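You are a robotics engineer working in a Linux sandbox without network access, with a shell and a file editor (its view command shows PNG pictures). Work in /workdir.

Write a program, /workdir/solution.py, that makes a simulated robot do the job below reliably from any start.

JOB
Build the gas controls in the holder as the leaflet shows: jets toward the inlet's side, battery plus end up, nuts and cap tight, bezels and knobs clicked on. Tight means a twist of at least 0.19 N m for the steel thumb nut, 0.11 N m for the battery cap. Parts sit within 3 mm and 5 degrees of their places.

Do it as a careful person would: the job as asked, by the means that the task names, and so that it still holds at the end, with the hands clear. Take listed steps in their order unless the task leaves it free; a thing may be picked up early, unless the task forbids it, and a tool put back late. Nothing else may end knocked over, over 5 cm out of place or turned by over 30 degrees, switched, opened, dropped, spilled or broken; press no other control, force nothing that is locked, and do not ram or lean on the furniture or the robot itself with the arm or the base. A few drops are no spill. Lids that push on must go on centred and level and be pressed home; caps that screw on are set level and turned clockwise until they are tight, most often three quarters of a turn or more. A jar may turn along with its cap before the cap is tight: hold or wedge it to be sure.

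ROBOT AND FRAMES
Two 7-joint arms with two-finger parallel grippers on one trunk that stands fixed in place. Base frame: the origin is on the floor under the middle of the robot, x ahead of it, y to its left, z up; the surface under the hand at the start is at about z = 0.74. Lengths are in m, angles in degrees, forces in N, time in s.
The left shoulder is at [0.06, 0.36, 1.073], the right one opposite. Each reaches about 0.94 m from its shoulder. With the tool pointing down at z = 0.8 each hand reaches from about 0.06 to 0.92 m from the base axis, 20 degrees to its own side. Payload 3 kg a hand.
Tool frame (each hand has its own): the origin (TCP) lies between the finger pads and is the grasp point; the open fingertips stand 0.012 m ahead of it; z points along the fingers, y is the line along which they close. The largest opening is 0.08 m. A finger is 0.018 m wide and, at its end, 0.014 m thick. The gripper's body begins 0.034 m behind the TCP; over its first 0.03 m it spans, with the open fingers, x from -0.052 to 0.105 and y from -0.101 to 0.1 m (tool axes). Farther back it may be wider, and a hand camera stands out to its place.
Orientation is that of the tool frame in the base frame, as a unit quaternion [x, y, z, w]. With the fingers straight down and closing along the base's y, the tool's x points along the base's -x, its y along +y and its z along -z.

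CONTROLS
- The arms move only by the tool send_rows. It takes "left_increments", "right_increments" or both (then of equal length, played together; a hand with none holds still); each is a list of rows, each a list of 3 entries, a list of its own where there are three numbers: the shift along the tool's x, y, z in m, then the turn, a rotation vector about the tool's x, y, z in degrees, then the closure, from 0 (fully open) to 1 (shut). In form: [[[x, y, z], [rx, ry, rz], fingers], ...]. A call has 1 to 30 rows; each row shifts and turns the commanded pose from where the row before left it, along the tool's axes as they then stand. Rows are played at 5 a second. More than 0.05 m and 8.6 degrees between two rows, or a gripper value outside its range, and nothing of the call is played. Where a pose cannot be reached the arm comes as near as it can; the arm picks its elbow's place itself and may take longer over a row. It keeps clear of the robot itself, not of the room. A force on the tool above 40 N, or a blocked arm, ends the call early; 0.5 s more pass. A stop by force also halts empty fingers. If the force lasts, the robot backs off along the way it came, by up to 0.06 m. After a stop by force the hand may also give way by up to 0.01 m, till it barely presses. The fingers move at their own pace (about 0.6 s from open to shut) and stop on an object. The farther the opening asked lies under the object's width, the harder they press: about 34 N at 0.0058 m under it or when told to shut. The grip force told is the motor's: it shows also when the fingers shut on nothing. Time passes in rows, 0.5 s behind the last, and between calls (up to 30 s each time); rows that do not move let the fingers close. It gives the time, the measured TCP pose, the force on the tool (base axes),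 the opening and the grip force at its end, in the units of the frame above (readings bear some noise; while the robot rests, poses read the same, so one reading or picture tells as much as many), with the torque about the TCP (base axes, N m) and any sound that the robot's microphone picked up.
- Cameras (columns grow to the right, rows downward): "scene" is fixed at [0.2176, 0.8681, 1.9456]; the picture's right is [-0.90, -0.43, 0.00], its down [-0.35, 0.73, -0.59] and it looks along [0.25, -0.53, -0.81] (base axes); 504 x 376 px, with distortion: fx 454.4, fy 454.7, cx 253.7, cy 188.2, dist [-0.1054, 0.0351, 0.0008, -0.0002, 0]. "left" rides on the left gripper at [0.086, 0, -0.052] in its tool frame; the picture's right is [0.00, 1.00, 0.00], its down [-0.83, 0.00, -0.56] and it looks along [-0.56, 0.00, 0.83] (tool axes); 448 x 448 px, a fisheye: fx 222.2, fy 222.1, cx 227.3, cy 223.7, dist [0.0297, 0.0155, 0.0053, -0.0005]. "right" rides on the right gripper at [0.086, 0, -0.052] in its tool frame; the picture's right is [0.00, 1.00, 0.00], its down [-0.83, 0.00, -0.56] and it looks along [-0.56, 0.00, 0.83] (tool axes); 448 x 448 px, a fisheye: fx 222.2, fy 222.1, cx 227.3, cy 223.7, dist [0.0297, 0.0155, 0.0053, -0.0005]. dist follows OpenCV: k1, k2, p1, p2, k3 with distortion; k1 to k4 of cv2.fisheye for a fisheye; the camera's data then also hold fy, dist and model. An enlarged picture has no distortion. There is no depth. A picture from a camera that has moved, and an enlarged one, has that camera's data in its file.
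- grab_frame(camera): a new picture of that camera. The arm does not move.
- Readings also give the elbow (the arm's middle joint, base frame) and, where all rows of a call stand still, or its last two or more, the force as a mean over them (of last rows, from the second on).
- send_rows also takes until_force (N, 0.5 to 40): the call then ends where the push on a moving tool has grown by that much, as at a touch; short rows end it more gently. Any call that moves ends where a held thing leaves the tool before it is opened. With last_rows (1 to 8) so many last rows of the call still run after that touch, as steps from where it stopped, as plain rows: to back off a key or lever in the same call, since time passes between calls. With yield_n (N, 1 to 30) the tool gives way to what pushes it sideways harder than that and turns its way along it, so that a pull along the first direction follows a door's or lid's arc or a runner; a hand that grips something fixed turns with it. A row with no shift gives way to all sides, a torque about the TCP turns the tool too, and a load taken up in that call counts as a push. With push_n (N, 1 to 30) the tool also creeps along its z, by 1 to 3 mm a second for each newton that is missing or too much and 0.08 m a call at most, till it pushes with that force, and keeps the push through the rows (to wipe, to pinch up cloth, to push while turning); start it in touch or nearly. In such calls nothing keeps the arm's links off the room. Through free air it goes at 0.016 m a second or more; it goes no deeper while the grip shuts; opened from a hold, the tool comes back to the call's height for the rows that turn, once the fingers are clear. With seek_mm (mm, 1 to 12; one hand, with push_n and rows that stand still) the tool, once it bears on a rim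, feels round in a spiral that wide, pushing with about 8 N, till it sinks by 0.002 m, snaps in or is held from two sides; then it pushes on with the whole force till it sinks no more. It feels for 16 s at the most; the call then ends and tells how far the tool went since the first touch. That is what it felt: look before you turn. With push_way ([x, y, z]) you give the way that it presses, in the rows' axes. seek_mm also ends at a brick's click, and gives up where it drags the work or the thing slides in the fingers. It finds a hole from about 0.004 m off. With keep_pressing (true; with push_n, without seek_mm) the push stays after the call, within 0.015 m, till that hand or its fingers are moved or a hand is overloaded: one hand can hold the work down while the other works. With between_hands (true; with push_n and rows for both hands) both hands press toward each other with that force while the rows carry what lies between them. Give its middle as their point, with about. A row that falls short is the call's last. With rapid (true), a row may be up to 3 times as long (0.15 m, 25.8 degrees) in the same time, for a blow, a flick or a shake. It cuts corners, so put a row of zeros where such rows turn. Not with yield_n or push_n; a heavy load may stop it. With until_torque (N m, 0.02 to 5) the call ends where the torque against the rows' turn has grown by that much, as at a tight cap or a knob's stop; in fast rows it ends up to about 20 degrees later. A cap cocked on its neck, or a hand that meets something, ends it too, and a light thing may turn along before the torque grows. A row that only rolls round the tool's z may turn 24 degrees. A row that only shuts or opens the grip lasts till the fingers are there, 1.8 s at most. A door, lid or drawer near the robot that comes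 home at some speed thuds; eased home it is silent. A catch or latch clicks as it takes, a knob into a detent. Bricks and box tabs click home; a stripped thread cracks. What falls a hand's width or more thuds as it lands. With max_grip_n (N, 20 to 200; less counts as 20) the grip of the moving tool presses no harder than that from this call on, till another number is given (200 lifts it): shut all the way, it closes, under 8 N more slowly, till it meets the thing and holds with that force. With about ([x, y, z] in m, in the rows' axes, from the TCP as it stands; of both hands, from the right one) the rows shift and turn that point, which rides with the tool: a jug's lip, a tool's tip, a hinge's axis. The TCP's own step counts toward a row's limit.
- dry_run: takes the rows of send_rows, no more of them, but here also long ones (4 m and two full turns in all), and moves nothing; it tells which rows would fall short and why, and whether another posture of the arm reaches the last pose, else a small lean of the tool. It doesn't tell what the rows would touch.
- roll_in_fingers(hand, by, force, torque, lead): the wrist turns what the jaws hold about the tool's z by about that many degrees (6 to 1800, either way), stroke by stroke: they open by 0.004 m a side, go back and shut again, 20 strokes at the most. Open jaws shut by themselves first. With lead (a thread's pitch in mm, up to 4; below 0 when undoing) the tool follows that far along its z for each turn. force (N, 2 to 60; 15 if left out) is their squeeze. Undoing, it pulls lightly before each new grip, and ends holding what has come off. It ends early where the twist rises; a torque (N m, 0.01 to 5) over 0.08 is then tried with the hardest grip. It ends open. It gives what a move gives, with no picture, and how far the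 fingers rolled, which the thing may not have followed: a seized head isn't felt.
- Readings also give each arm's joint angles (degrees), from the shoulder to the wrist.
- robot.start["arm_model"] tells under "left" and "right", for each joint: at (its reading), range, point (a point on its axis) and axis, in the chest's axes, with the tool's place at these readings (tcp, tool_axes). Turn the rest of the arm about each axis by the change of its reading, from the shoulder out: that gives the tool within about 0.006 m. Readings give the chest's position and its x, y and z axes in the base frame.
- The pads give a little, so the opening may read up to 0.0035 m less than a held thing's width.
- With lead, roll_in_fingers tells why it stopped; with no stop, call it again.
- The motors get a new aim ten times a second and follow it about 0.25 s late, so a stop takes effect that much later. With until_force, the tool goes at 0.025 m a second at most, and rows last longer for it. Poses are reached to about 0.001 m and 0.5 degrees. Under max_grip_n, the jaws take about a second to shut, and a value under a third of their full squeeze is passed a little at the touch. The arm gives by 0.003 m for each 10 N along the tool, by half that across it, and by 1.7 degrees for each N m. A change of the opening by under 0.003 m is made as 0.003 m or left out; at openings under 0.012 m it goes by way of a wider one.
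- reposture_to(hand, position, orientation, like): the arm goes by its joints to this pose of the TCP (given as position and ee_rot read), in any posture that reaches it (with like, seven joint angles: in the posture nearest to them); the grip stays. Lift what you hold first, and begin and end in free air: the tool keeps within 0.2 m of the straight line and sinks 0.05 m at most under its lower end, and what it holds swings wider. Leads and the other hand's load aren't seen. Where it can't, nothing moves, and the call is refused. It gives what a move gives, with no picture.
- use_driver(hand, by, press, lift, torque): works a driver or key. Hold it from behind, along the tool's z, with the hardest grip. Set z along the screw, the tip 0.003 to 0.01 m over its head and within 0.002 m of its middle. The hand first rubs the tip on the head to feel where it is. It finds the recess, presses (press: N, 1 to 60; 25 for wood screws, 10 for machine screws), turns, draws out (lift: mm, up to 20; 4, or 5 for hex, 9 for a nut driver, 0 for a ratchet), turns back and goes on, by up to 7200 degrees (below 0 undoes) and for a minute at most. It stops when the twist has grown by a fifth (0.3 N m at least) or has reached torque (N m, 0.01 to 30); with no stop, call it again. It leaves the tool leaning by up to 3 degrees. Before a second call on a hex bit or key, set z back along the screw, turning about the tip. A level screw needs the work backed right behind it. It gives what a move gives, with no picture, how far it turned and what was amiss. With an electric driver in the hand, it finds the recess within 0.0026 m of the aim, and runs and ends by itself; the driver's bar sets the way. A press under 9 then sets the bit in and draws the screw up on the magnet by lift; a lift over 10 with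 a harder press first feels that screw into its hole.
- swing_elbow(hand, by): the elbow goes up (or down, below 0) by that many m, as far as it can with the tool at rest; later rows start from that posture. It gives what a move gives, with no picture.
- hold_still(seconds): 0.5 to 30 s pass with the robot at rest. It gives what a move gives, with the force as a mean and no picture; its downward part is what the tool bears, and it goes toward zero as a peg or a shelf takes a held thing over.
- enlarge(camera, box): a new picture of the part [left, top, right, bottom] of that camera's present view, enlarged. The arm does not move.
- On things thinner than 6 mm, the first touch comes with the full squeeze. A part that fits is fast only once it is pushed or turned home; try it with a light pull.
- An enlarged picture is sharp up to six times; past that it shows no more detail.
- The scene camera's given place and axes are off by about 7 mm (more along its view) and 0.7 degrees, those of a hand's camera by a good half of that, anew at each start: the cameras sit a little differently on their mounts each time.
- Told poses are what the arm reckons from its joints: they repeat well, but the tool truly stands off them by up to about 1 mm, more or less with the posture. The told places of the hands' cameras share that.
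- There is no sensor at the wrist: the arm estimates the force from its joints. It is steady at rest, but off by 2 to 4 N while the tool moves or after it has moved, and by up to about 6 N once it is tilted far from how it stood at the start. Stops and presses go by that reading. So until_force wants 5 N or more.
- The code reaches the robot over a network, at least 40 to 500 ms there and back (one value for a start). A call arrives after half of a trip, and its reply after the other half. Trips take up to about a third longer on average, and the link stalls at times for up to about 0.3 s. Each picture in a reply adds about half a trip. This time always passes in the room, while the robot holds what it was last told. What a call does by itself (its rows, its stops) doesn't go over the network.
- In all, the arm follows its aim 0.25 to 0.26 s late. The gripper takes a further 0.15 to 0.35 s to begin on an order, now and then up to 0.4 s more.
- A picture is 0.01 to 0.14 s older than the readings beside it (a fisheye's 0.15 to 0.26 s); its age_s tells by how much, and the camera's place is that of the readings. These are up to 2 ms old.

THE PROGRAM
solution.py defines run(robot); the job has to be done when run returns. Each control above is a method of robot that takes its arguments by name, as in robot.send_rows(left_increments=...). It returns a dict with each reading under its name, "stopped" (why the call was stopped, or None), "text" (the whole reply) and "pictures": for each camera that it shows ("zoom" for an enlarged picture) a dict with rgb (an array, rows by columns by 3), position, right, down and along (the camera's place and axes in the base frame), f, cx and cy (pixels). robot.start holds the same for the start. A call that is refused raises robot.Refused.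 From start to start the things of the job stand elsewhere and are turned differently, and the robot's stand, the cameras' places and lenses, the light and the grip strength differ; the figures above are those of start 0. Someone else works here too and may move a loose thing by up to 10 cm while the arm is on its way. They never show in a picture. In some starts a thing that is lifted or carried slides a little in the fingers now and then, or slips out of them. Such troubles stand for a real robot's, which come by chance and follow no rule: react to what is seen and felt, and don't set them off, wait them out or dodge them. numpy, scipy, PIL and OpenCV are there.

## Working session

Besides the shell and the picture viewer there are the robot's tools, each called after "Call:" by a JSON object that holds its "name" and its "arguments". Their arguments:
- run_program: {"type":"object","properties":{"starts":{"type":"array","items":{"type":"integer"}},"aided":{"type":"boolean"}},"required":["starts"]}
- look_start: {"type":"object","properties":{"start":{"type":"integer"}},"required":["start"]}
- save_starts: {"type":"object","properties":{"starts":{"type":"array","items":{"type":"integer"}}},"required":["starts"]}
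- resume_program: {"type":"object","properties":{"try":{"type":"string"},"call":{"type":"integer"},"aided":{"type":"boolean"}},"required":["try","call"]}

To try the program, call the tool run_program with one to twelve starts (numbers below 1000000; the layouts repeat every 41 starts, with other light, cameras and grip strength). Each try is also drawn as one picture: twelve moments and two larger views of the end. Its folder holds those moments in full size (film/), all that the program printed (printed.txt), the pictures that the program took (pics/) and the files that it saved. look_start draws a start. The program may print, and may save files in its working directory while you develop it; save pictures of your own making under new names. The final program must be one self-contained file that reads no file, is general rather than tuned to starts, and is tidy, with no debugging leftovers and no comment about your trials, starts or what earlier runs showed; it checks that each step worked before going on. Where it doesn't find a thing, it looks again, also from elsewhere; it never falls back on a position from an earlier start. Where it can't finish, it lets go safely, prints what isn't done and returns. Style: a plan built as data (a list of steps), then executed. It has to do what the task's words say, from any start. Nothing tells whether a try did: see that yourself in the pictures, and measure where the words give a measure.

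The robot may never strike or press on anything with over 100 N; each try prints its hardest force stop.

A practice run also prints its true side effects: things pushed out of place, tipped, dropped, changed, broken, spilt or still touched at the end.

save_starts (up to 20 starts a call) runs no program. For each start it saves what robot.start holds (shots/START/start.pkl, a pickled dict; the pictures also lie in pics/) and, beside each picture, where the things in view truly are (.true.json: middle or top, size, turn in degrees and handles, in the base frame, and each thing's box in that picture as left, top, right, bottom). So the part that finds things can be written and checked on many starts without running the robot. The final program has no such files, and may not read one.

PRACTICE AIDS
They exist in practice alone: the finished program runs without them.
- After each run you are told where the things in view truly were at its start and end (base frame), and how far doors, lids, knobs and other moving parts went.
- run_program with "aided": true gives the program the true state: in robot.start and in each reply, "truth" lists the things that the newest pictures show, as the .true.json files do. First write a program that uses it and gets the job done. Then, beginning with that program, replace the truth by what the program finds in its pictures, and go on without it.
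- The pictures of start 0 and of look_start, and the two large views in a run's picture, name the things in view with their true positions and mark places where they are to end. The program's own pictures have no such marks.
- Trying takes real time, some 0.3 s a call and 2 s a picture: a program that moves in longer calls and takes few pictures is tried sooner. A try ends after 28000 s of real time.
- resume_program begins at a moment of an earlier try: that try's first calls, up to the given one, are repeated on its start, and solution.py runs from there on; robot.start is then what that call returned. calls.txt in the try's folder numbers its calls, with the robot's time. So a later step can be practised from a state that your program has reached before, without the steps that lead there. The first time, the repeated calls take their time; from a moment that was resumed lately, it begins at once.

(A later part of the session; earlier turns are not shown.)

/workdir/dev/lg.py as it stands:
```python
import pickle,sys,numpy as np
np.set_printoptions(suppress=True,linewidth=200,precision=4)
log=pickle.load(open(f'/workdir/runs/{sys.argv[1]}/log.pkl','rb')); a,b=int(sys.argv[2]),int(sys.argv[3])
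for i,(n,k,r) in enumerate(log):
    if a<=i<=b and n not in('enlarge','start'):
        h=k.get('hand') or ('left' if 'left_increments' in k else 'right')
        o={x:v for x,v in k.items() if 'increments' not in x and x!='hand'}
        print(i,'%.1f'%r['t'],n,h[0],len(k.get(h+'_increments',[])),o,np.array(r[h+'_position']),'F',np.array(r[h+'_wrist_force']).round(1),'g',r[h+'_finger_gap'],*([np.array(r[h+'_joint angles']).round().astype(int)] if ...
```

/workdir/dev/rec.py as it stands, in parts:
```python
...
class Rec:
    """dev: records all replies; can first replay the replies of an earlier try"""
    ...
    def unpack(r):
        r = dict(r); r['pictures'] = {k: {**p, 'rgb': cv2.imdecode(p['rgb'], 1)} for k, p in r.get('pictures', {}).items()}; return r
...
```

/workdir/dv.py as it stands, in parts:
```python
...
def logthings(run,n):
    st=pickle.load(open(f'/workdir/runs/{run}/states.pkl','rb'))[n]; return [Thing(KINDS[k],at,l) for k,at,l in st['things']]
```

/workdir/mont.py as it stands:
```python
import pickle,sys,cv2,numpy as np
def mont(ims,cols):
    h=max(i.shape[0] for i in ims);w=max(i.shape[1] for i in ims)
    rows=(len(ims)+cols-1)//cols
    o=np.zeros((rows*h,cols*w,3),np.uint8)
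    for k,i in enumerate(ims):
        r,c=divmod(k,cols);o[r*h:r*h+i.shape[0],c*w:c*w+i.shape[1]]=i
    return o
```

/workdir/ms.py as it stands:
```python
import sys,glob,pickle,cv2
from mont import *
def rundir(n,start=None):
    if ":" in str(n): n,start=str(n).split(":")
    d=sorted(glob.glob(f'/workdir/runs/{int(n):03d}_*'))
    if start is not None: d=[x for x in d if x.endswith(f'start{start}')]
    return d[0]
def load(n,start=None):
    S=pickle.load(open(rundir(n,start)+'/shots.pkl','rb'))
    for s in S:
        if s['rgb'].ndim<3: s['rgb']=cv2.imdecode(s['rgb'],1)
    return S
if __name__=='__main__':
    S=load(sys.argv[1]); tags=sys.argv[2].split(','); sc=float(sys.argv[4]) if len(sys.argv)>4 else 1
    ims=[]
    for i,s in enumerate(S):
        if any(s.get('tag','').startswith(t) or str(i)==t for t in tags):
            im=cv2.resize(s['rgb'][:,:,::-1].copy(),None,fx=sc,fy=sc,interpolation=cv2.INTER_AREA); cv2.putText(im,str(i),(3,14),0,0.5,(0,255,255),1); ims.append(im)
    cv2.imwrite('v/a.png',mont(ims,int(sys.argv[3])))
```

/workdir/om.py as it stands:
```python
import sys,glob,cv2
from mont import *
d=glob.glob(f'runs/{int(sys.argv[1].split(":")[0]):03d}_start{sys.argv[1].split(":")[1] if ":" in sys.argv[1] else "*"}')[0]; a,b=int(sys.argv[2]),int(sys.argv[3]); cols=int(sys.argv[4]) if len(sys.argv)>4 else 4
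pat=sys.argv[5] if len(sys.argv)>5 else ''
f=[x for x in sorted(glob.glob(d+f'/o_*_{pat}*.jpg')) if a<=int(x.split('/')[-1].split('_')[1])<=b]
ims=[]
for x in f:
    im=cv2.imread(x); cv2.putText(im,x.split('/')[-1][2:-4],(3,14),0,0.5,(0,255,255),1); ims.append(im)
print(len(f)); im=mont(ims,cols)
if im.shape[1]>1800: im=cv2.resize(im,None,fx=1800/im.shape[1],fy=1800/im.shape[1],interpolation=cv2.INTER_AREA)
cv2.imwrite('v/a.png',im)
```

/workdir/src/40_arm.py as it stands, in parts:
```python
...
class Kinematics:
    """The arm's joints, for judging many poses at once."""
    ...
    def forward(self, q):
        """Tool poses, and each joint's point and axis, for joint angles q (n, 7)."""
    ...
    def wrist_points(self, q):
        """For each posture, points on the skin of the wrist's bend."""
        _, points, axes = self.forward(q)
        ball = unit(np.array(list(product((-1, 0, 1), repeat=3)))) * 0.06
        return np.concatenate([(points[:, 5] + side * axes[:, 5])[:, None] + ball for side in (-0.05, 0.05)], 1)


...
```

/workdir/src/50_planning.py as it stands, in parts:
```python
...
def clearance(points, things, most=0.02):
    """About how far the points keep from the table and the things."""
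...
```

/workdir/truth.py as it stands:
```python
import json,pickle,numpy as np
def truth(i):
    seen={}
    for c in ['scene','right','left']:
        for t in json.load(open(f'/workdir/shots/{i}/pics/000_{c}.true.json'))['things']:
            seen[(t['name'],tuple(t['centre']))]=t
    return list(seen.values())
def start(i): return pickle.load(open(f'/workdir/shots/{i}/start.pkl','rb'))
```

```bash
cd /workdir && ./py dev/lg.py 020_start1 395 405 q t | cut -c1-400
```

```text
395 909.6 send_rows r 6 {} [ 0.8488 -0.0436  0.8085] F [-0.6 -0.8  1.3] g 0.0361 [  19   67    4   62  -55   24 -108]  t: 909.6
left_position: [0.3607, 0.52, 1.0993]
left_ee_rot: [0.002, 1.0, 0.001, 0.003]
left_wrist_force: [-1.4, 0.7, 1.5]
left_mean force: [-1.28, 0.74, 1.63]
left_ft_torque: [0.08, -0.4, 0.12]
left_finger_gap: 0.0243
left_grasp_force: 0.1
left_joint angles: [-35.9, -39.5, 6.8, 150.7, 4.7, 68.4, -32.5]
left_elbow: [-0.046, 0.2708, 1.3689]
right_position: [0.8488, -0.0436, 0.8085]
right_ee_rot: [0.94, -0.05, 0.338, 0.016]
right_wrist_force: [-0.6, -0.8, 1.3]
right_mean force: [-0.22, -0.53, 1.23]
right_ft_torque: [-0.07, 0.13, -0.01]
right_finger_gap: 0.0361
right_grasp_force: 0.1
right_joint angles: [19.2, 66.6, 4.3, 61.8, -55.2, 24.3, -108.4]
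right_elbow: [0.3628, -0.248, 1.123]
right joints allow a turn about the tool's z of: [280.0, -100.0]
chest position: [0.0001, 0.0, 1.073]
chest axes: [[1.0, 0.0, 0.0], [0.0, 1.0, 0.0], [0.0, 0.0, 1.0]]
397 914.0 send_rows r 10 {'until_force': 9} [ 0.8722 -0.0466  0.7823] F [-0.3  0.6  2.6] g 0.0361 [  18   77    7   47  -52   27 -115]  t: 914.0
left_position: [0.3606, 0.52, 1.0993]
left_ee_rot: [0.002, 1.0, 0.001, 0.003]
left_wrist_force: [-1.4, 0.4, 1.0]
left_ft_torque: [0.05, -0.39, 0.15]
left_finger_gap: 0.0243
left_grasp_force: 0.1
left_joint angles: [-35.9, -39.5, 6.8, 150.7, 4.7, 68.4, -32.5]
left_elbow: [-0.046, 0.2708, 1.3689]
right_position: [0.8722, -0.0466, 0.7823]
right_ee_rot: [0.94, -0.05, 0.338, 0.016]
right_wrist_force: [-0.3, 0.6, 2.6]
right_ft_torque: [-0.15, 0.13, 0.02]
right_finger_gap: 0.0361
right_grasp_force: 0.1
right_joint angles: [18.3, 77.0, 6.7, 47.2, -51.6, 27.3, -115.3]
right_elbow: [0.3668, -0.249, 1.0639]
right joints allow a turn about the tool's z of: [260.0, -90.0]
chest position: [0.0001, 0.0, 1.073]
chest axes: [[1.0, 0.0, 0.0], [0.0, 1.0, 0.0], [0.0, 0.0, 1.0]]
398 915.5 send_rows r 3 {'until_force': 9} [ 0.877  -0.044   0.7844] F [-0.2 -0.2  1.8] g 0.0361 [  18   79    7   44  -51   28 -117]  t: 915.5
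left_position: [0.3603, 0.52, 1.0995]
left_ee_rot: [0.002, 1.0, 0.001, 0.003]
left_wrist_force: [-1.2, 0.6, 0.6]
left_ft_torque: [0.02, -0.35, 0.16]
left_finger_gap: 0.0243
left_grasp_force: 0.1
left_joint angles: [-35.9, -39.5, 6.8, 150.7, 4.7, 68.4, -32.5]
left_elbow: [-0.046, 0.2708, 1.3689]
right_position: [0.877, -0.044, 0.7844]
right_ee_rot: [0.938, -0.046, 0.343, 0.016]
right_wrist_force: [-0.2, -0.2, 1.8]
right_ft_torque: [-0.06, 0.26, 0.04]
right_finger_gap: 0.0361
right_grasp_force: 0.1
right_joint angles: [18.5, 79.1, 7.1, 43.5, -51.0, 28.1, -117.1]
right_elbow: [0.366, -0.2472, 1.0521]
right joints allow a turn about the tool's z of: [260.0, -90.0]
the right forearm leant on something, up to 10 N
chest position: [-0.0002, 0.0, 1.073]
chest axes: [[1.0, 0.0, 0.0003], [0.0, 1.0, 0.0], [-0.0003, 0.0, 1.0]]
399 917.0 send_rows r 3 {'until_force': 9} [ 0.8791 -0.0438  0.7857] F [-1.5  0.7  0.7] g 0.0361 [  18   80    7   42  -51   28 -117]  t: 917.0
left_position: [0.3595, 0.5202, 1.0994]
left_ee_rot: [0.002, 1.0, 0.001, 0.003]
left_wrist_force: [-0.8, 0.6, 0.4]
left_ft_torque: [-0.04, -0.3, 0.12]
left_finger_gap: 0.0243
left_grasp_force: 0.1
left_joint angles: [-35.9, -39.5, 6.8, 150.7, 4.7, 68.4, -32.5]
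left_elbow: [-0.046, 0.2708, 1.3689]
right_position: [0.8791, -0.0438, 0.7857]
right_ee_rot: [0.936, -0.046, 0.348, 0.013]
right_wrist_force: [-1.5, 0.7, 0.7]
right_ft_torque: [-0.22, -0.04, 0.04]
right_finger_gap: 0.0361
right_grasp_force: 0.0
right_joint angles: [18.5, 80.0, 7.1, 42.0, -50.8, 28.1, -117.4]
right_elbow: [0.365, -0.247, 1.047]
right joints allow a turn about the tool's z of: [260.0, -90.0]
the right forearm leant on something, up to 27 N
chest position: [-0.0008, 0.0001, 1.0731]
chest axes: [[1.0, 0.0, 0.0009], [0.0, 1.0, 0.0], [-0.0009, 0.0, 1.0]]
400 918.3 send_rows r 4 {'until_force': 9} [ 0.8808 -0.044   0.7862] F [-0.9  0.4  1.5] g 0.0361 [  19   80    7   41  -51   28 -118] stopped in row 3 (right hand): the arm was blocked (forearm on something outside); the commanded pose is now the measured one t: 918.3
left_position: [0.3598, 0.5202, 1.0993]
left_ee_rot: [0.002, 1.0, 0.001, 0.003]
left_wrist_force: [-1.9, 1.2, 0.0]
left_ft_torque: [-0.11, -0.41, 0.12]
left_finger_gap: 0.0243
left_grasp_force: 0.0
left_joint angles: [-35.9, -39.5, 6.8, 150.7, 4.7, 68.4, -32.5]
left_elbow: [-0.046, 0.2708, 1.3689]
right_position: [0.8808, -0.044, 0.7862]
right_ee_rot: [0.936, -0.046, 0.348, 0.016]
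right_wrist_force: [-0.9, 0.4, 1.5]
right_ft_torque: [-0.12, 0.04, -0.04]
right_finger_gap: 0.0361
right_grasp_force: 0.1
right_joint angles: [18.6, 80.4, 7.1, 41.3, -50.7, 28.5, -117.8]
right_elbow: [0.3649, -0.246, 1.0451]
right joints allow a turn about the tool's z of: [260.0, -90.0]
the right forearm leant on something, up to 45 N
chest position: [-0.0004, -0.0, 1.0731]
chest axes: [[1.0, 0.0, 0.0005], [0.0, 1.0, 0.0001], [-0.0005, -0.0001, 1.0]]
hardest press of base, trunk or arm so far: 43 N
stops so far: 1
stopped in row 3 (right hand): the arm was blocked (forearm on something outside); the commanded pose is now the measured one
401 920.0 send_rows r 5 {} [ 0.8809 -0.0438  0.7863] F [-0.9  0.3  0.9] g 0.0361 [  19   80    7   41  -51   28 -118]  t: 920.0
left_position: [0.3598, 0.5202, 1.0993]
left_ee_rot: [0.002, 1.0, 0.001, 0.003]
left_wrist_force: [-1.9, 1.2, 0.1]
left_mean force: [-1.91, 1.24, 0.0]
left_ft_torque: [-0.11, -0.43, 0.12]
left_finger_gap: 0.0243
left_grasp_force: 0.1
left_joint angles: [-35.9, -39.5, 6.8, 150.7, 4.7, 68.4, -32.5]
left_elbow: [-0.046, 0.2708, 1.3689]
right_position: [0.8809, -0.0438, 0.7863]
right_ee_rot: [0.936, -0.046, 0.348, 0.016]
right_wrist_force: [-0.9, 0.3, 0.9]
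right_mean force: [-0.94, 0.32, 1.18]
right_ft_torque: [-0.12, 0.01, -0.04]
right_finger_gap: 0.0361
right_grasp_force: 0.1
right_joint angles: [18.6, 80.4, 7.1, 41.3, -50.6, 28.4, -117.8]
right_elbow: [0.3649, -0.246, 1.0451]
right joints allow a turn about the tool's z of: [260.0, -90.0]
the right forearm leant on something, up to 14 N
chest position: [-0.0003, 0.0001, 1.0731]
chest axes: [[1.0, 0.0, 0.0005], [0.0, 1.0, 0.0], [-0.0005, 0.0, 1.0]]
hardest press of base, trunk or arm so far: 43 N
stops so far: 1
402 922.2 send_rows r 7 {} [ 0.8524 -0.0424  0.8184] F [-0.3  1.  -0.6] g 0.0361 [  20   66    4   62  -56   24 -108]  t: 922.2
left_position: [0.3606, 0.5203, 1.0991]
left_ee_rot: [0.002, 1.0, 0.001, 0.003]
left_wrist_force: [-2.0, 0.9, 0.4]
left_mean force: [-2.04, 0.93, 0.39]
left_ft_torque: [-0.05, -0.42, 0.09]
left_finger_gap: 0.0243
left_grasp_force: 0.2
left_joint angles: [-35.9, -39.5, 6.8, 150.7, 4.7, 68.4, -32.5]
left_elbow: [-0.046, 0.2708, 1.3689]
right_position: [0.8524, -0.0424, 0.8184]
right_ee_rot: [0.936, -0.046, 0.347, 0.016]
right_wrist_force: [-0.3, 1.0, -0.6]
right_mean force: [-0.25, 1.03, -0.54]
right_ft_torque: [-0.31, -0.02, -0.09]
right_finger_gap: 0.0361
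right_grasp_force: 0.1
right_joint angles: [19.6, 66.0, 3.6, 61.6, -55.5, 24.0, -108.1]
right_elbow: [0.362, -0.247, 1.126]
right joints allow a turn about the tool's z of: [280.0, -100.0]
the right forearm leant on something, up to 13 N
chest position: [-0.0001, -0.0, 1.0729]
chest axes: [[1.0, 0.0, 0.0], [0.0, 1.0, 0.0], [0.0, 0.0, 1.0]]
hardest press of base, trunk or arm so far: 43 N
stops so far: 1
403 930.2 send_rows r 30 {} [0.692  0.1277 0.917 ] F [ 0.5 -0.7 -1. ] g 0.0361 [32 58  7 52  6 68 40]  t: 930.2
left_position: [0.3607, 0.5203, 1.0991]
left_ee_rot: [0.002, 1.0, 0.001, 0.003]
left_wrist_force: [-1.9, 1.3, -1.2]
left_ft_torque: [-0.18, -0.42, 0.03]
left_finger_gap: 0.0243
left_grasp_force: 0.0
left_joint angles: [-35.9, -39.5, 6.8, 150.7, 4.7, 68.4, -32.5]
left_elbow: [-0.046, 0.2708, 1.3689]
right_position: [0.692, 0.1277, 0.917]
right_ee_rot: [0.064, 0.992, 0.093, -0.047]
right_wrist_force: [0.5, -0.7, -1.0]
right_ft_torque: [-0.01, 0.05, -0.14]
right_finger_gap: 0.0361
right_grasp_force: 0.1
right_joint angles: [31.5, 58.1, 7.0, 52.1, 6.2, 67.5, 40.2]
right_elbow: [0.32, -0.1881, 1.1699]
right joints allow a turn about the tool's z of: [80.0, -260.0]
chest position: [-0.0001, 0.0001, 1.0729]
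chest axes: [[1.0, 0.0, 0.0], [0.0, 1.0, -0.0001], [0.0, 0.0001, 1.0]]
hardest press of base, trunk or arm so far: 43 N
stops so far: 1
404 932.9 send_rows r 10 {} [0.6589 0.1627 0.9303] F [ 1.6 -0.7 -0.4] g 0.0361 [34 66  6 35 14 82 80]  t: 932.9
left_position: [0.3606, 0.5203, 1.0991]
left_ee_rot: [0.002, 1.0, 0.001, 0.003]
left_wrist_force: [-2.4, 1.1, -0.8]
left_mean force: [-2.38, 1.05, -0.79]
left_ft_torque: [-0.13, -0.49, -0.04]
left_finger_gap: 0.0243
left_grasp_force: 0.1
left_joint angles: [-35.9, -39.5, 6.8, 150.7, 4.7, 68.4, -32.5]
left_elbow: [-0.046, 0.2708, 1.3689]
right_position: [0.6589, 0.1627, 0.9303]
right_ee_rot: [0.378, 0.909, 0.066, -0.16]
right_wrist_force: [1.6, -0.7, -0.4]
right_mean force: [1.55, -0.51, -0.3]
right_ft_torque: [0.13, 0.14, 0.14]
right_finger_gap: 0.0361
right_grasp_force: 0.1
right_joint angles: [34.3, 66.4, 6.0, 34.9, 14.4, 82.0, 79.6]
right_elbow: [0.3221, -0.171, 1.1241]
right joints allow a turn about the tool's z of: [40.0, -290.0]
chest position: [-0.0001, -0.0, 1.0729]
chest axes: [[1.0, 0.0, 0.0], [0.0, 1.0, 0.0], [0.0, 0.0, 1.0]]
hardest press of base, trunk or arm so far: 43 N
stops so far: 1
```

```bash
cd /workdir && cat dv.py | head -80; ls runs/020_start1 | head -20; ls runs/020_start1/film
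```

```text
"""dev helpers: load src modules into one namespace"""
import glob,pickle,sys,os
for _f in sorted(glob.glob('/workdir/src/*.py')):
    exec(compile(open(_f).read(),_f,'exec'),globals())
from mont import mont
from ms import load
from truth import truth,start
np.set_printoptions(suppress=True,linewidth=160,precision=4)
def overlay(view,items,scale=2,crop=None):
    im=cv2.resize(view.rgb[:,:,::-1].copy(),None,fx=scale,fy=scale,interpolation=cv2.INTER_CUBIC)
    for k,(shape,at) in enumerate(items):
        p,t=view.outline(shape,at)
        if not len(p): continue
        for u in (view.project(p)+0.5)*scale-0.5:
            cv2.circle(im,(int(round(u[0]*16)),int(round(u[1]*16))),12,[(0,255,0),(255,0,255),(255,255,0),(0,0,255)][k%4],-1,cv2.LINE_AA,4)
    if crop is not None:
        shape,at=items[0]; u=(view.project(apply(at,shape.middle))+0.5)*scale
        im=cv2.getRectSubPix(im,(crop,crop),tuple(map(float,u)))
    return im
def label(im,s):
    cv2.putText(im,str(s),(3,14),0,0.5,(0,255,255),1); return im
exec(open('/workdir/dev/rec.py').read())
LOGS={}
def logview(run,n,mounts=None):
    """the View of enlarge call n of a run"""
    if run not in LOGS:
        st=pickle.load(open(f'/workdir/runs/{run}/states.pkl','rb')); LOGS[run]=(pickle.load(open(f'/workdir/runs/{run}/log.pkl','rb')),st[min(st)])
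    log,st=LOGS[run]; name,k,r=log[n]; assert name=='enlarge',(n,name)
    h=k['camera']; a=st['arms'][HANDS.index(h)]
    v=View(Rec.unpack(r)['pictures']['zoom'],a['mount'],a['grey']); v.hand=h; v.n=n
    g=[x[2][h+'_finger_gap'] for x in log[:n] if h+'_finger_gap' in x[2]][-1]; v.blockers=gripper(v.tool,g); return v
def logviews(run,a,b):
    logview(run,5); return [logview(run,n) for n in range(a,b+1) if n<len(LOGS[run][0]) and LOGS[run][0][n][0]=='enlarge']
def logthings(run,n):
    st=pickle.load(open(f'/workdir/runs/{run}/states.pkl','rb'))[n]; return [Thing(KINDS[k],at,l) for k,at,l in st['things']]
calls.txt
film
film.png
full.txt
log.pkl
o_0125_m0.jpg
o_0125_m1.jpg
o_0133_l0.jpg
o_0141_m0.jpg
o_0141_m1.jpg
o_0146_m0.jpg
o_0146_m1.jpg
o_0154_l0.jpg
o_0162_m0.jpg
o_0162_m1.jpg
o_0170_a0.jpg
o_0170_a1.jpg
o_0170_a2.jpg
o_0170_a3.jpg
o_0174_m0.jpg
00_0s.png
01_28s.png
02_72s.png
03_102s.png
04_159s.png
05_209s.png
06_324s.png
07_433s.png
08_598s.png
09_739s.png
10_966s.png
11_1062s.png
```

```bash
cd /workdir && cat > /tmp/a.py <<'E'
from dv import *
log=pickle.load(open('runs/020_start1/log.pkl','rb'))
st=Rec.unpack(log[0][2])
K=Kinematics(st,'right')
things=logthings('020_start1',382)
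print(st['arm_model']['right'])
for n in (397,398,399,400):
    r=log[n][2]; q=np.radians([r['right_joint angles']])
    t,p,a=K.forward(q)
    print(n,'tcp',t[0,:3,3]); print(p[0]); print(a[0])
    for th in things:
        if not th.loose:
            sk=th.skin
            # distance to forearm segment elbow->wrist
            e,w=p[0,3],p[0,5]
            for nm,(A,B) in {'fore':(e,w),'wrist':(w,t[0,:3,3])}.items():
                k=np.clip((sk-A)@(B-A)/((B-A)@(B-A)),0,1); d=np.linalg.norm(sk-(A+k[:,None]*(B-A)),axis=1); i=d.argmin()
                if d[i]<0.12: print('  ',th.kind.name,nm,d[i].round(4),'k',k[i].round(2),sk[i], 'along axis5',((sk[i]-w)@a[0,5]).round(3), 'along fore', ((sk[i]-w)@a[0,4]).round(3))
    print('clear',clearance(K.wrist_points(q)[0],things))
E
./py /tmp/a.py
```

```text
{'at': [17.74, 23.53, 3.94, 95.11, -1.8, 61.44, 22.24], 'range': [[-164.0, 164.0], [-99.0, 99.0], [-164.0, 164.0], [6.0, 174.0], [-164.0, 164.0], [-33.0, 179.0], [-209.0, 119.0]], 'point': [[0.06, -0.36, 0.0], [0.06, -0.36, 0.0], [0.1802, -0.3215, 0.2897], [0.2503, -0.2931, 0.2569], [0.6, -0.1531, 0.1455], [0.6, -0.1531, 0.1455], [0.6814, -0.1199, 0.0385]], 'axis': [[0.0, 0.0, 1.0], [-0.3048, 0.9524, 0.0], [0.3803, 0.1217, 0.9168], [-0.3641, 0.931, 0.0274], [0.8129, 0.332, -0.4785], [-0.3782, 0.9257, -0.0001], [-0.0004, -0.0003, -1.0]], 'slides': [False, False, False, False, False, False, False], 'tcp': [0.6814, -0.1199, -0.0615], 'tool_axes': [[-1.0, 0.0003, 0.0004], [0.0003, 1.0, -0.0003], [-0.0004, -0.0003, -1.0]]}
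397 tcp [ 0.8723 -0.0461  0.783 ]
[[ 0.0601 -0.36    1.073 ]
 [ 0.0601 -0.36    1.073 ]
 [ 0.3524 -0.2633  1.144 ]
 [ 0.3669 -0.2483  1.0643]
 [ 0.7039 -0.1091  0.918 ]
 [ 0.7039 -0.1091  0.918 ]
 [ 0.8088 -0.0398  0.8601]]
[[ 0.      0.      1.    ]
 [-0.3141  0.9494  0.    ]
 [ 0.9251  0.306   0.2249]
 [-0.3369  0.9347  0.1137]
 [ 0.7572  0.3407 -0.5573]
 [-0.6479  0.5009 -0.5739]
 [ 0.6345 -0.0622 -0.7705]]
   holder wrist 0.1036 k 0.4 [ 0.7072 -0.0856  0.7826] along axis5 0.087 along fore 0.086
   manifold fore 0.0906 k 1.0 [ 0.6895 -0.0755  0.8352] along axis5 0.074 along fore 0.047
   manifold wrist 0.076 k 0.23 [ 0.6914 -0.0728  0.8352] along axis5 0.074 along fore 0.049
   leaflet wrist 0.1104 k 1.0 [ 0.9772 -0.0396  0.7494] along axis5 -0.045 along fore 0.325
   spacer fore 0.1005 k 1.0 [ 0.6933 -0.0794  0.8226] along axis5 0.076 along fore 0.055
   spacer wrist 0.0812 k 0.27 [ 0.696  -0.0757  0.8226] along axis5 0.077 along fore 0.059
clear 0.013586183447013386
398 tcp [ 0.8775 -0.0439  0.7845]
[[ 0.0601 -0.36    1.073 ]
 [ 0.0601 -0.36    1.073 ]
 [ 0.3544 -0.2615  1.1327]
 [ 0.3658 -0.2469  1.0524]
 [ 0.7065 -0.1062  0.9164]
 [ 0.7065 -0.1062  0.9164]
 [ 0.8133 -0.0378  0.8609]]
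[[ 0.      0.      1.    ]
 [-0.3174  0.9483  0.    ]
 [ 0.9312  0.3117  0.189 ]
 [-0.3372  0.9336  0.1214]
 [ 0.7708  0.3478 -0.5337]
 [-0.6323  0.5204 -0.574 ]
 [ 0.6432 -0.0605 -0.7633]]
   holder wrist 0.1055 k 0.38 [ 0.7072 -0.0807  0.7826] along axis5 0.09 along fore 0.081
   manifold fore 0.0885 k 1.0 [ 0.6895 -0.0755  0.8352] along axis5 0.073 along fore 0.041
   manifold wrist 0.0766 k 0.2 [ 0.6914 -0.0728  0.8352] along axis5 0.074 along fore 0.043
   leaflet wrist 0.1058 k 1.0 [ 0.9772 -0.0396  0.7494] along axis5 -0.041 along fore 0.321
   spacer fore 0.0984 k 1.0 [ 0.6933 -0.0794  0.8226] along axis5 0.076 along fore 0.049
   spacer wrist 0.0822 k 0.25 [ 0.696  -0.0757  0.8226] along axis5 0.076 along fore 0.053
clear 0.009244878112238494
399 tcp [ 0.8803 -0.0446  0.785 ]
[[ 0.0601 -0.36    1.073 ]
 [ 0.0601 -0.36    1.073 ]
 [ 0.3552 -0.2612  1.1278]
 [ 0.3655 -0.247   1.0473]
 [ 0.7078 -0.1069  0.9151]
 [ 0.7078 -0.1069  0.9151]
 [ 0.8154 -0.0387  0.8609]]
[[ 0.      0.      1.    ]
 [-0.3174  0.9483  0.    ]
 [ 0.9339  0.3126  0.1736]
 [-0.3354  0.9342  0.1217]
 [ 0.777   0.3473 -0.525 ]
 [-0.6248  0.5273 -0.5758]
 [ 0.6492 -0.0588 -0.7583]]
   holder wrist 0.1062 k 0.37 [ 0.7072 -0.0856  0.7826] along axis5 0.088 along fore 0.076
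   manifold fore 0.0878 k 1.0 [ 0.6895 -0.0755  0.8352] along axis5 0.074 along fore 0.039
   manifold wrist 0.0772 k 0.19 [ 0.6914 -0.0728  0.8352] along axis5 0.074 along fore 0.041
   leaflet wrist 0.1034 k 1.0 [ 0.9772 -0.0396  0.7494] along axis5 -0.037 along fore 0.32
   spacer fore 0.0975 k 1.0 [ 0.6933 -0.0794  0.8226] along axis5 0.077 along fore 0.047
   spacer wrist 0.0827 k 0.24 [ 0.696  -0.0757  0.8226] along axis5 0.077 along fore 0.05
clear 0.0072596605168129755
400 tcp [ 0.8809 -0.0447  0.7847]
[[ 0.0601 -0.36    1.073 ]
 [ 0.0601 -0.36    1.073 ]
 [ 0.3554 -0.2606  1.1256]
 [ 0.3651 -0.2465  1.045 ]
 [ 0.7081 -0.1061  0.9147]
 [ 0.7081 -0.1061  0.9147]
 [ 0.816  -0.0384  0.8605]]
[[ 0.      0.      1.    ]
 [-0.3191  0.9477  0.    ]
 [ 0.9345  0.3146  0.1667]
 [-0.3362  0.9339  0.1219]
 [ 0.7794  0.3485 -0.5206]
 [-0.6221  0.5296 -0.5767]
 [ 0.6493 -0.0627 -0.7579]]
   holder wrist 0.1061 k 0.36 [ 0.7072 -0.0856  0.7826] along axis5 0.088 along fore 0.075
   manifold fore 0.0873 k 1.0 [ 0.6895 -0.0755  0.8352] along axis5 0.074 along fore 0.038
   manifold wrist 0.077 k 0.19 [ 0.6914 -0.0728  0.8352] along axis5 0.074 along fore 0.04
   leaflet wrist 0.1027 k 1.0 [ 0.9772 -0.0396  0.7494] along axis5 -0.037 along fore 0.319
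   spacer fore 0.097 k 1.0 [ 0.6933 -0.0794  0.8226] along axis5 0.076 along fore 0.046
   spacer wrist 0.0825 k 0.23 [ 0.696  -0.0757  0.8226] along axis5 0.077 along fore 0.049
clear 0.00646833044587377
```

View /workdir/runs/020_start1/film/10_966s.png

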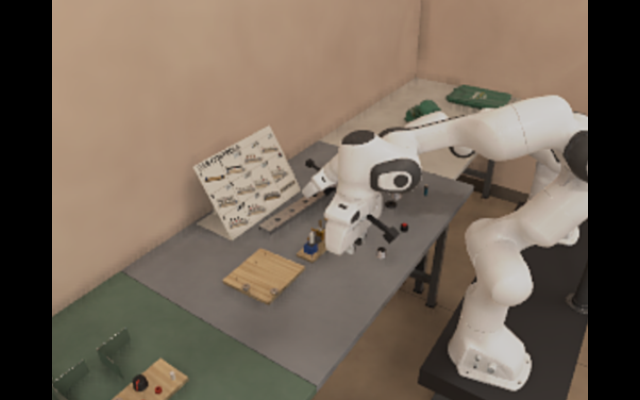

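```bash
cd /workdir && grep -n "" runs/020_start10/full.txt | sed -n '22,200p' | cut -c1-230 | grep -v -E "grasp|aim|MARK" | awk 'NR>48' | head -80; cat dev/sim.py
```

```text
91:371 measure spacer [ 0.3822 -0.191   0.7577] tilt 0.2 sup 0.80 like 0.98 [-0.64  1.78 -0.33] mm [ 0.09 -0.18  1.07] deg
93:== 371 fit spacer 2 left cost 0.8 from [ 0.382 -0.191  0.758] tilt 0 hold [ 0.  0. 25.] slant 0.0 yaw -60 lean 0 -> [ 0.589 -0.122  0.812] yaw -90 lean 0
95:379 measure spacer [ 0.3824 -0.1909  0.7579] tilt 0.3 sup 0.83 like 0.84 [-0.2   0.05  0.25] mm [-0.18  0.22 -0.42] deg
97:387 load gap 14.3 sup 0.61 d [-0.1  -0.1  -0.14] [0.3  1.3  0.87]
98:391 entry at [ 0.73  0.38 48.98] F [ 2.   0.7 -0.1] T [-0.04  0.1   0.3 ] gap 0.0143 []
99:393 press at [ 0.53 -0.22 -0.32] F [ 0.6 -0.8  1.5] T [0.09 0.09 0.38] gap 0.0143 ['stop 6 (left hand): forc']
100:399 measure spacer [ 0.5897 -0.1226  0.8046] tilt 0.2 sup 0.83 like 0.98 [-0.71  0.18 -0.39] mm [-0.14  0.16 -0.  ] deg
101:399 placed spacer 2 [-0.62  0.28 -0.45] mm [-0.    0.   -0.01] deg
103:== 399 fit strip right cost 3.3 from [0.794 0.019 0.761] tilt 0 hold [114.   0.  34.] slant 0 yaw -3 lean 0 -> [ 0.589 -0.077  0.839] yaw 0 lean 0
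105:417 measure strip [0.7936 0.0195 0.7618] tilt 0.4 sup 0.62 like 0.96 [-0.72 -0.19  0.58] mm [ 0.35 -0.08  0.05] deg
107:426 load gap 22.4 sup 0.65 d [0.23 0.26 0.86] [ 0.38 -0.29 -0.15]
108:430 load gap 22.4 sup 0.78 d [0.02 0.   0.12] [0.03 0.02 0.02]
109:434 entry at [ 0.32 -0.57 13.36] F [-0.5  0.5 -1.4] T [-0.56  0.02 -0.14] gap 0.0224 []
110:435 press at [ 0.12 -0.27  0.86] F [ 0.6  0.6 -2.3] T [-0.53  0.16 -0.07] gap 0.0224 ['stop 13 (right hand): fo']
111:441 measure strip [0.5887 0.0372 0.8265] tilt 0.6 sup 0.72 like 0.99 [ 0.75 -0.45 -0.03] mm [ 0.55 -0.21  0.32] deg
112:441 placed strip [ 0.74 -0.68  0.31] mm [-0.    0.    0.37] deg
114:== 441 fit nut 1 left cost 2.8 from [0.822 0.342 0.748] tilt 0 hold [ 0.  0. 15.] slant 0.0 yaw 3 lean 0 -> [0.589 0.198 0.84 ] yaw -90 lean 0
116:450 measure nut [0.8217 0.3417 0.7471] tilt 0.3 sup 0.77 like 0.96 [-0.36 -0.26 -0.95] mm [-0.21 -0.15  1.1 ] deg
118:458 load gap 24.0 sup 0.76 d [ 0.9  -0.18 -0.88] [-0.    0.56  0.45]
119:462 entry at [-0.54  0.38 11.23] F [1.3 0.6 1.3] T [-0.12 -0.03  0.32] gap 0.024 []
120:463 press at [0.06 0.48 6.33] F [ 3.6 -0.6  0.8] T [-0.07  0.31  0.33] gap 0.024 ['stop 8 (left hand): forc']
121:464 roll at  F [ 0.9 -0.7  1.2] T [0.1  0.01 0.35] gap 0.0378 ['fingers rolled: 1050.0', 'strokes: 7']
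122:465 roll at  F [1.4 1.2 0.9] T [ 0.08 -0.19  0.2 ] gap 0.0378 ['fingers rolled: 900.0', 'strokes: 6']
123:466 roll at  F [2.  0.3 0.5] T [0.   0.   0.28] gap 0.0375 ['fingers rolled: 264.0', 'strokes: 4', 'stopped: the twist at the wrist rose to the torque asked for']
125:== 468 fit nut 2 left cost 2.5 from [0.769 0.441 0.748] tilt 0 hold [ 0.  0. 15.] slant 0.0 yaw 7 lean 0 -> [ 0.589 -0.123  0.84 ] yaw -90 lean 0
127:476 measure nut [0.7691 0.4407 0.747 ] tilt 0.7 sup 0.68 like 0.93 [ 0.11 -0.32 -0.61] mm [-0.35 -0.63  0.24] deg
129:484 load gap 24.3 sup 0.77 d [ 1.38 -0.16 -1.32] [0.07 0.37 3.55]
130:488 entry at [-0.15 -0.11 11.59] F [ 2.1  0.7 -0.2] T [0.   0.18 0.26] gap 0.0243 []
131:489 press at [-0.05 -0.11  6.09] F [ 3.6  0.9 -0.5] T [-0.12  0.23  0.18] gap 0.0243 ['stop 8 (left hand): forc']
132:490 roll at  F [2.3 0.  0.8] T [-0.02  0.23  0.3 ] gap 0.0383 ['fingers rolled: 1070.0', 'strokes: 7']
133:491 roll at  F [3.1 1.4 0.6] T [-0.26  0.25  0.16] gap 0.0383 ['fingers rolled: 900.0', 'strokes: 6']
134:492 roll at  F [1.3 0.6 1. ] T [-0.15 -0.16  0.27] gap 0.0583 ['fingers rolled: 347.0', 'strokes: 8', 'stopped: the twist at the wrist rose to the torque asked for']
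136:== 494 fit battery right cost 0.9 from [ 0.522 -0.362  0.765] tilt 0 hold [ 0.  0. 45.] slant 0.0 yaw -1 lean 0 -> [ 0.589 -0.077  0.855] yaw 90 lean 0
138:504 measure battery [ 0.5225 -0.3609  0.7647] tilt 0.4 sup 0.70 like 0.71 [ 0.24  0.85 -0.48] mm [-0.15 -0.34 -0.09] deg
140:512 load gap 13.2 sup 0.66 d [ 0.83  0.48 -1.01] [-0.05 -1.3  -8.95]
141:516 entry at [ 0.12  0.33 41.59] F [-0.7 -1.9  0.7] T [-0.08 -0.1  -0.09] gap 0.0132 []
142:517 press at [-0.18  0.53  8.79] F [-0.6 -1.   1.4] T [-0.2   0.11 -0.14] gap 0.0132 ['stop 25 (right hand): fo']
143:523 measure battery [ 0.5881 -0.077   0.8346] tilt 0.8 sup 0.72 like 0.44 [0.09 0.42 0.11] mm [-0.29 -0.71 -1.98] deg
144:565 TROUBLE ['advance', 'fit_in', 'check']
145:battery: it is not seen in its place
147:744 TROUBLE ['advance']
148:battery: no battery was found
150:936 TROUBLE ['advance']
151:battery: no battery was found
153:1135 TROUBLE ['advance']
154:Traceback (most recent call last):
155:  File "solution.py", line 2043, in g
156:    try: return f(*a)
157:                ~^^^^
158:  File "solution.py", line 1762, in advance
159:    raise Trouble(f"no {step.kind.name} was found")
160:<run_path>.Trouble: no battery was found
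161:
162:During handling of the above exception, another exception occurred:
163:
164:Traceback (most recent call last):
165:  File "solution.py", line 2058, in run
166:    if not b.carry_out(step): print('FAILED', step.name, file=out); break
167:           ~~~~~~~~~~~^^^^^^
168:  File "solution.py", line 1748, in carry_out
169:    self.advance(step)
170:    ~~~~~~~~~~~~^^^^^^
171:  File "solution.py", line 2046, in g
172:    if len(DEV['troubles']) - DEV['base'] >= 4: raise SystemError('too many troubles')
173:                                                ^^^^^^^^^^^^^^^^^^^^^^^^^^^^^^^^^^^^^^
174:SystemError: too many troubles
"""offline planning test: ./py dev/sim.py lay:1 rnd:5 ..."""
from dev.fake import *
import dv, time, io, contextlib
G=vars(dv)
class Fk(Fake):
    def send_rows(s,**k):
        r=Fake.send_rows(s,**k); r['heard']='snap'
        for a in s.b.arms:
            if s.want[a.hand] and a.opening==0: r[a.hand+'_finger_gap']=s.want[a.hand]-0.001
        return r
class Sim(Builder):
    def measure(s,arm,thing,tool,leaving=False):
        point=thing.middle if thing.kind in SMALL_PARTS else tool[:3,3]; st=viewpoints(arm,tool,point,s.things)
        for x in (st[::-1] if leaving else st): s.travel(arm,x)
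        return True
    def take(s,arm,hold): arm.robot.want[arm.hand]=hold.width; Builder.take(s,arm,hold)
    def look_at_load(s,arm): pass
    def lose(s,thing): raise SystemError('lose')
    def aim_at(s,arm,step,tool):
        for mark in step.marks:
            point=apply(s.target(step),np.array(mark)*MM)
            for x in (islice(vantages(arm,point,0.19,s.things),2) if mark[0] else viewpoints(arm,tool,point,s.things)): s.travel(arm,x)
    def screw(s,arm,t): pass
    def insert(s,arm,step,seat):
        ok=Builder.insert(s,arm,step,seat); arm.move(shift(0,0,step.let_go*MM)@seat@arm.held.tool); return ok
def press(s,depth,force,step=0): s.follow(s.path([shift(0,0,-depth+5*MM)@s.aim])); return True
Arm.press=press
LOG=[]
def tr(tag,*a):
    if tag in('fit','relocate'):
        t=a[-1]; g=t.hold.thing.at@t.hold.tool; b=t.hold.carried(t.tool)
        LOG.append(f'{"  " if tag=="fit" else "R "}{a[0].name if tag=="fit" else t.hold.thing.kind.name} {t.arm.hand[0]} c{t.cost:.1f} from {t.hold.thing.middle.round(3)} t{t.hold.thing.tilt:.0f} z{t.hold.tool[2,3]*1000:.0f} sl{t.hold.slant:.0f} lean {angle_between(g[:3,2],-UP):.0f} -> {b.middle.round(2)} t{b.tilt:.0f} lean {angle_between(t.tool[:3,2],-UP):.0f} [{time.time()-T0[0]:.0f}s]')
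G['trace']=tr; T0=[0]
def lay(s): return [Thing(KINDS[k],at,l) for k,at,l in pickle.load(open(f'/workdir/dev/lay{s}.pkl','rb'))[0]]
REAL=[1,5,6,10,16,18,24,26,27,28]
NM={'gas valve':VALVE,'white spacer':SPACER,'teal battery':BATTERY,'black bezel':BEZEL,'small silver knob':KNOB,'steel thumb nut':NUT}
def rnd(seed):
    rng=np.random.default_rng(seed); s=REAL[seed%10]; T=[t for t in lay(s) if t.kind not in SMALL_PARTS]
    pool={k:[] for k in SMALL_PARTS}
    for i in range(30):
        for t in truth(i):
            if t['name'] in NM: pool[NM[t['name']]].append((t['centre'],t['tilt']))
    pool[CAP]=[(c,{90:180}.get(t,t)) for c,t in pool[KNOB]]
    for k in SMALL_PARTS:
        for _ in range(k.count):
            while True:
                c,tilt=pool[k][rng.integers(len(pool[k]))]
                if tilt not in (0,90,180) and not (k is VALVE and tilt==41) and not (k is BEZEL and tilt<22): tilt=0
                rest=turn('y',tilt) if k is not VALVE else {0:np.eye(4),41:turn('x',-41),90:[turn('y',90),turn('y',-90),turn('x',90)][rng.integers(3)]}[tilt]
                at=turn('z',rng.uniform(0,360))@rest@turn('z',0 if k is VALVE else rng.uniform(0,360))
                at=pose(np.array(c)+rng.normal(0,0.005,3)-apply(at,k.shape.middle))@at; ok=False
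                for lev in (0,12,14):
                    th=Thing(k,shift(0,0,TABLE+lev*MM-apply(at,k.shape.corners)[:,2].min())@at)
                    if clearance(th.skin+0.0005*UP,T)>0 and clearance(th.skin+0.001*UP,[t for t in T if t.loose])>0.0009 and (lev==0 or clearance((th.middle*(1,1,0)+UP*(TABLE+lev*MM-0.004))[None],[t for t in T if not t.loose])<-0.003): ok=True; break
                if ok and all(np.linalg.norm((th.middle-o.middle)[:2])>0.042 for o in T if o.kind in SMALL_PARTS): T.append(th); break
    return s,T
def sim(name,verbose=False):
    m,n=name.split(':'); n=int(n); s,T=(n,lay(n)) if m=='lay' else rnd(n)
    r=Fk(s); r.want={h:0 for h in HANDS}; b=r.b=Sim(r); b.things=T; b.holder=T[0]; LOG.clear(); T0[0]=time.time(); res='ok'
    for a in b.arms: b.travel(a,a.rest)
    out=io.StringIO()
    for step in PLAN:
        if not b.spares(step.kind): 
            b.things.append(Thing(step.kind,b.target(step),False)); b.built[step.name]=b.things[-1]; continue
        try:
            with contextlib.redirect_stdout(out): ok=b.carry_out(step)
        except SystemError as e: ok=False
        if not ok:
            res='FAIL '+step.name+' '+str([(t.middle.round(3),round(t.tilt)) for t in b.spares(step.kind)]); pickle.dump(([(t.kind.name,t.at,t.loose) for t in b.things],{k:b.things.index(v) for k,v in b.built.items()},s),open(f'/tmp/fail_{m}{n}.pkl','wb')); break
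    print(name,res,'reloc',sum(l[0]=='R' for l in LOG),'rows',r.rows,'%.0fs'%(time.time()-T0[0]),dict(Counter(out.getvalue().splitlines())) or '',flush=True)
    open(f'/tmp/sim_{m}{n}.txt','w').write('\n'.join(LOG)+'\n')
if __name__=='__main__':
    G['TRIES']=8
    for a in sys.argv[1:]: sim(a)
```

```bash
cd /workdir && ./py om.py 20:10 550 570 4
```

```text
0Traceback (most recent call last):
  File "/workdir/om.py", line 9, in <module>
    print(len(f)); im=mont(ims,cols)
                      ~~~~^^^^^^^^^^
  File "/workdir/mont.py", line 3, in mont
    h=max(i.shape[0] for i in ims);w=max(i.shape[1] for i in ims)
ValueError: max() iterable argument is empty
```

```bash
cd /workdir && cat om.py; ls runs/020_start10 | grep o_05; ./py om.py 020_start10 510 530 3
```

```text
import sys,glob,cv2
from mont import *
d=glob.glob(f'runs/{int(sys.argv[1].split(":")[0]):03d}_start{sys.argv[1].split(":")[1] if ":" in sys.argv[1] else "*"}')[0]; a,b=int(sys.argv[2]),int(sys.argv[3]); cols=int(sys.argv[4]) if len(sys.argv)>4 else 4
pat=sys.argv[5] if len(sys.argv)>5 else ''
f=[x for x in sorted(glob.glob(d+f'/o_*_{pat}*.jpg')) if a<=int(x.split('/')[-1].split('_')[1])<=b]
ims=[]
for x in f:
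    im=cv2.imread(x); cv2.putText(im,x.split('/')[-1][2:-4],(3,14),0,0.5,(0,255,255),1); ims.append(im)
print(len(f)); im=mont(ims,cols)
if im.shape[1]>1800: im=cv2.resize(im,None,fx=1800/im.shape[1],fy=1800/im.shape[1],interpolation=cv2.INTER_AREA)
cv2.imwrite('v/a.png',im)
o_0500_a0.jpg
o_0500_a1.jpg
o_0504_m0.jpg
o_0504_m1.jpg
o_0512_l0.jpg
o_0523_m0.jpg
o_0523_m1.jpgTraceback (most recent call last):
  File "/workdir/om.py", line 3, in <module>
    d=glob.glob(f'runs/{int(sys.argv[1].split(":")[0]):03d}_start{sys.argv[1].split(":")[1] if ":" in sys.argv[1] else "*"}')[0]; a,b=int(sys.argv[2]),int(sys.argv[3]); cols=int(sys.argv[4]) if len(sys.argv)>4 else 4
                        ~~~^^^^^^^^^^^^^^^^^^^^^^^^^^^
ValueError: invalid literal for int() with base 10: '020_start10'
```

```bash
cd /workdir && ./py om.py 20:10 500 530 4
```

```text
7
```

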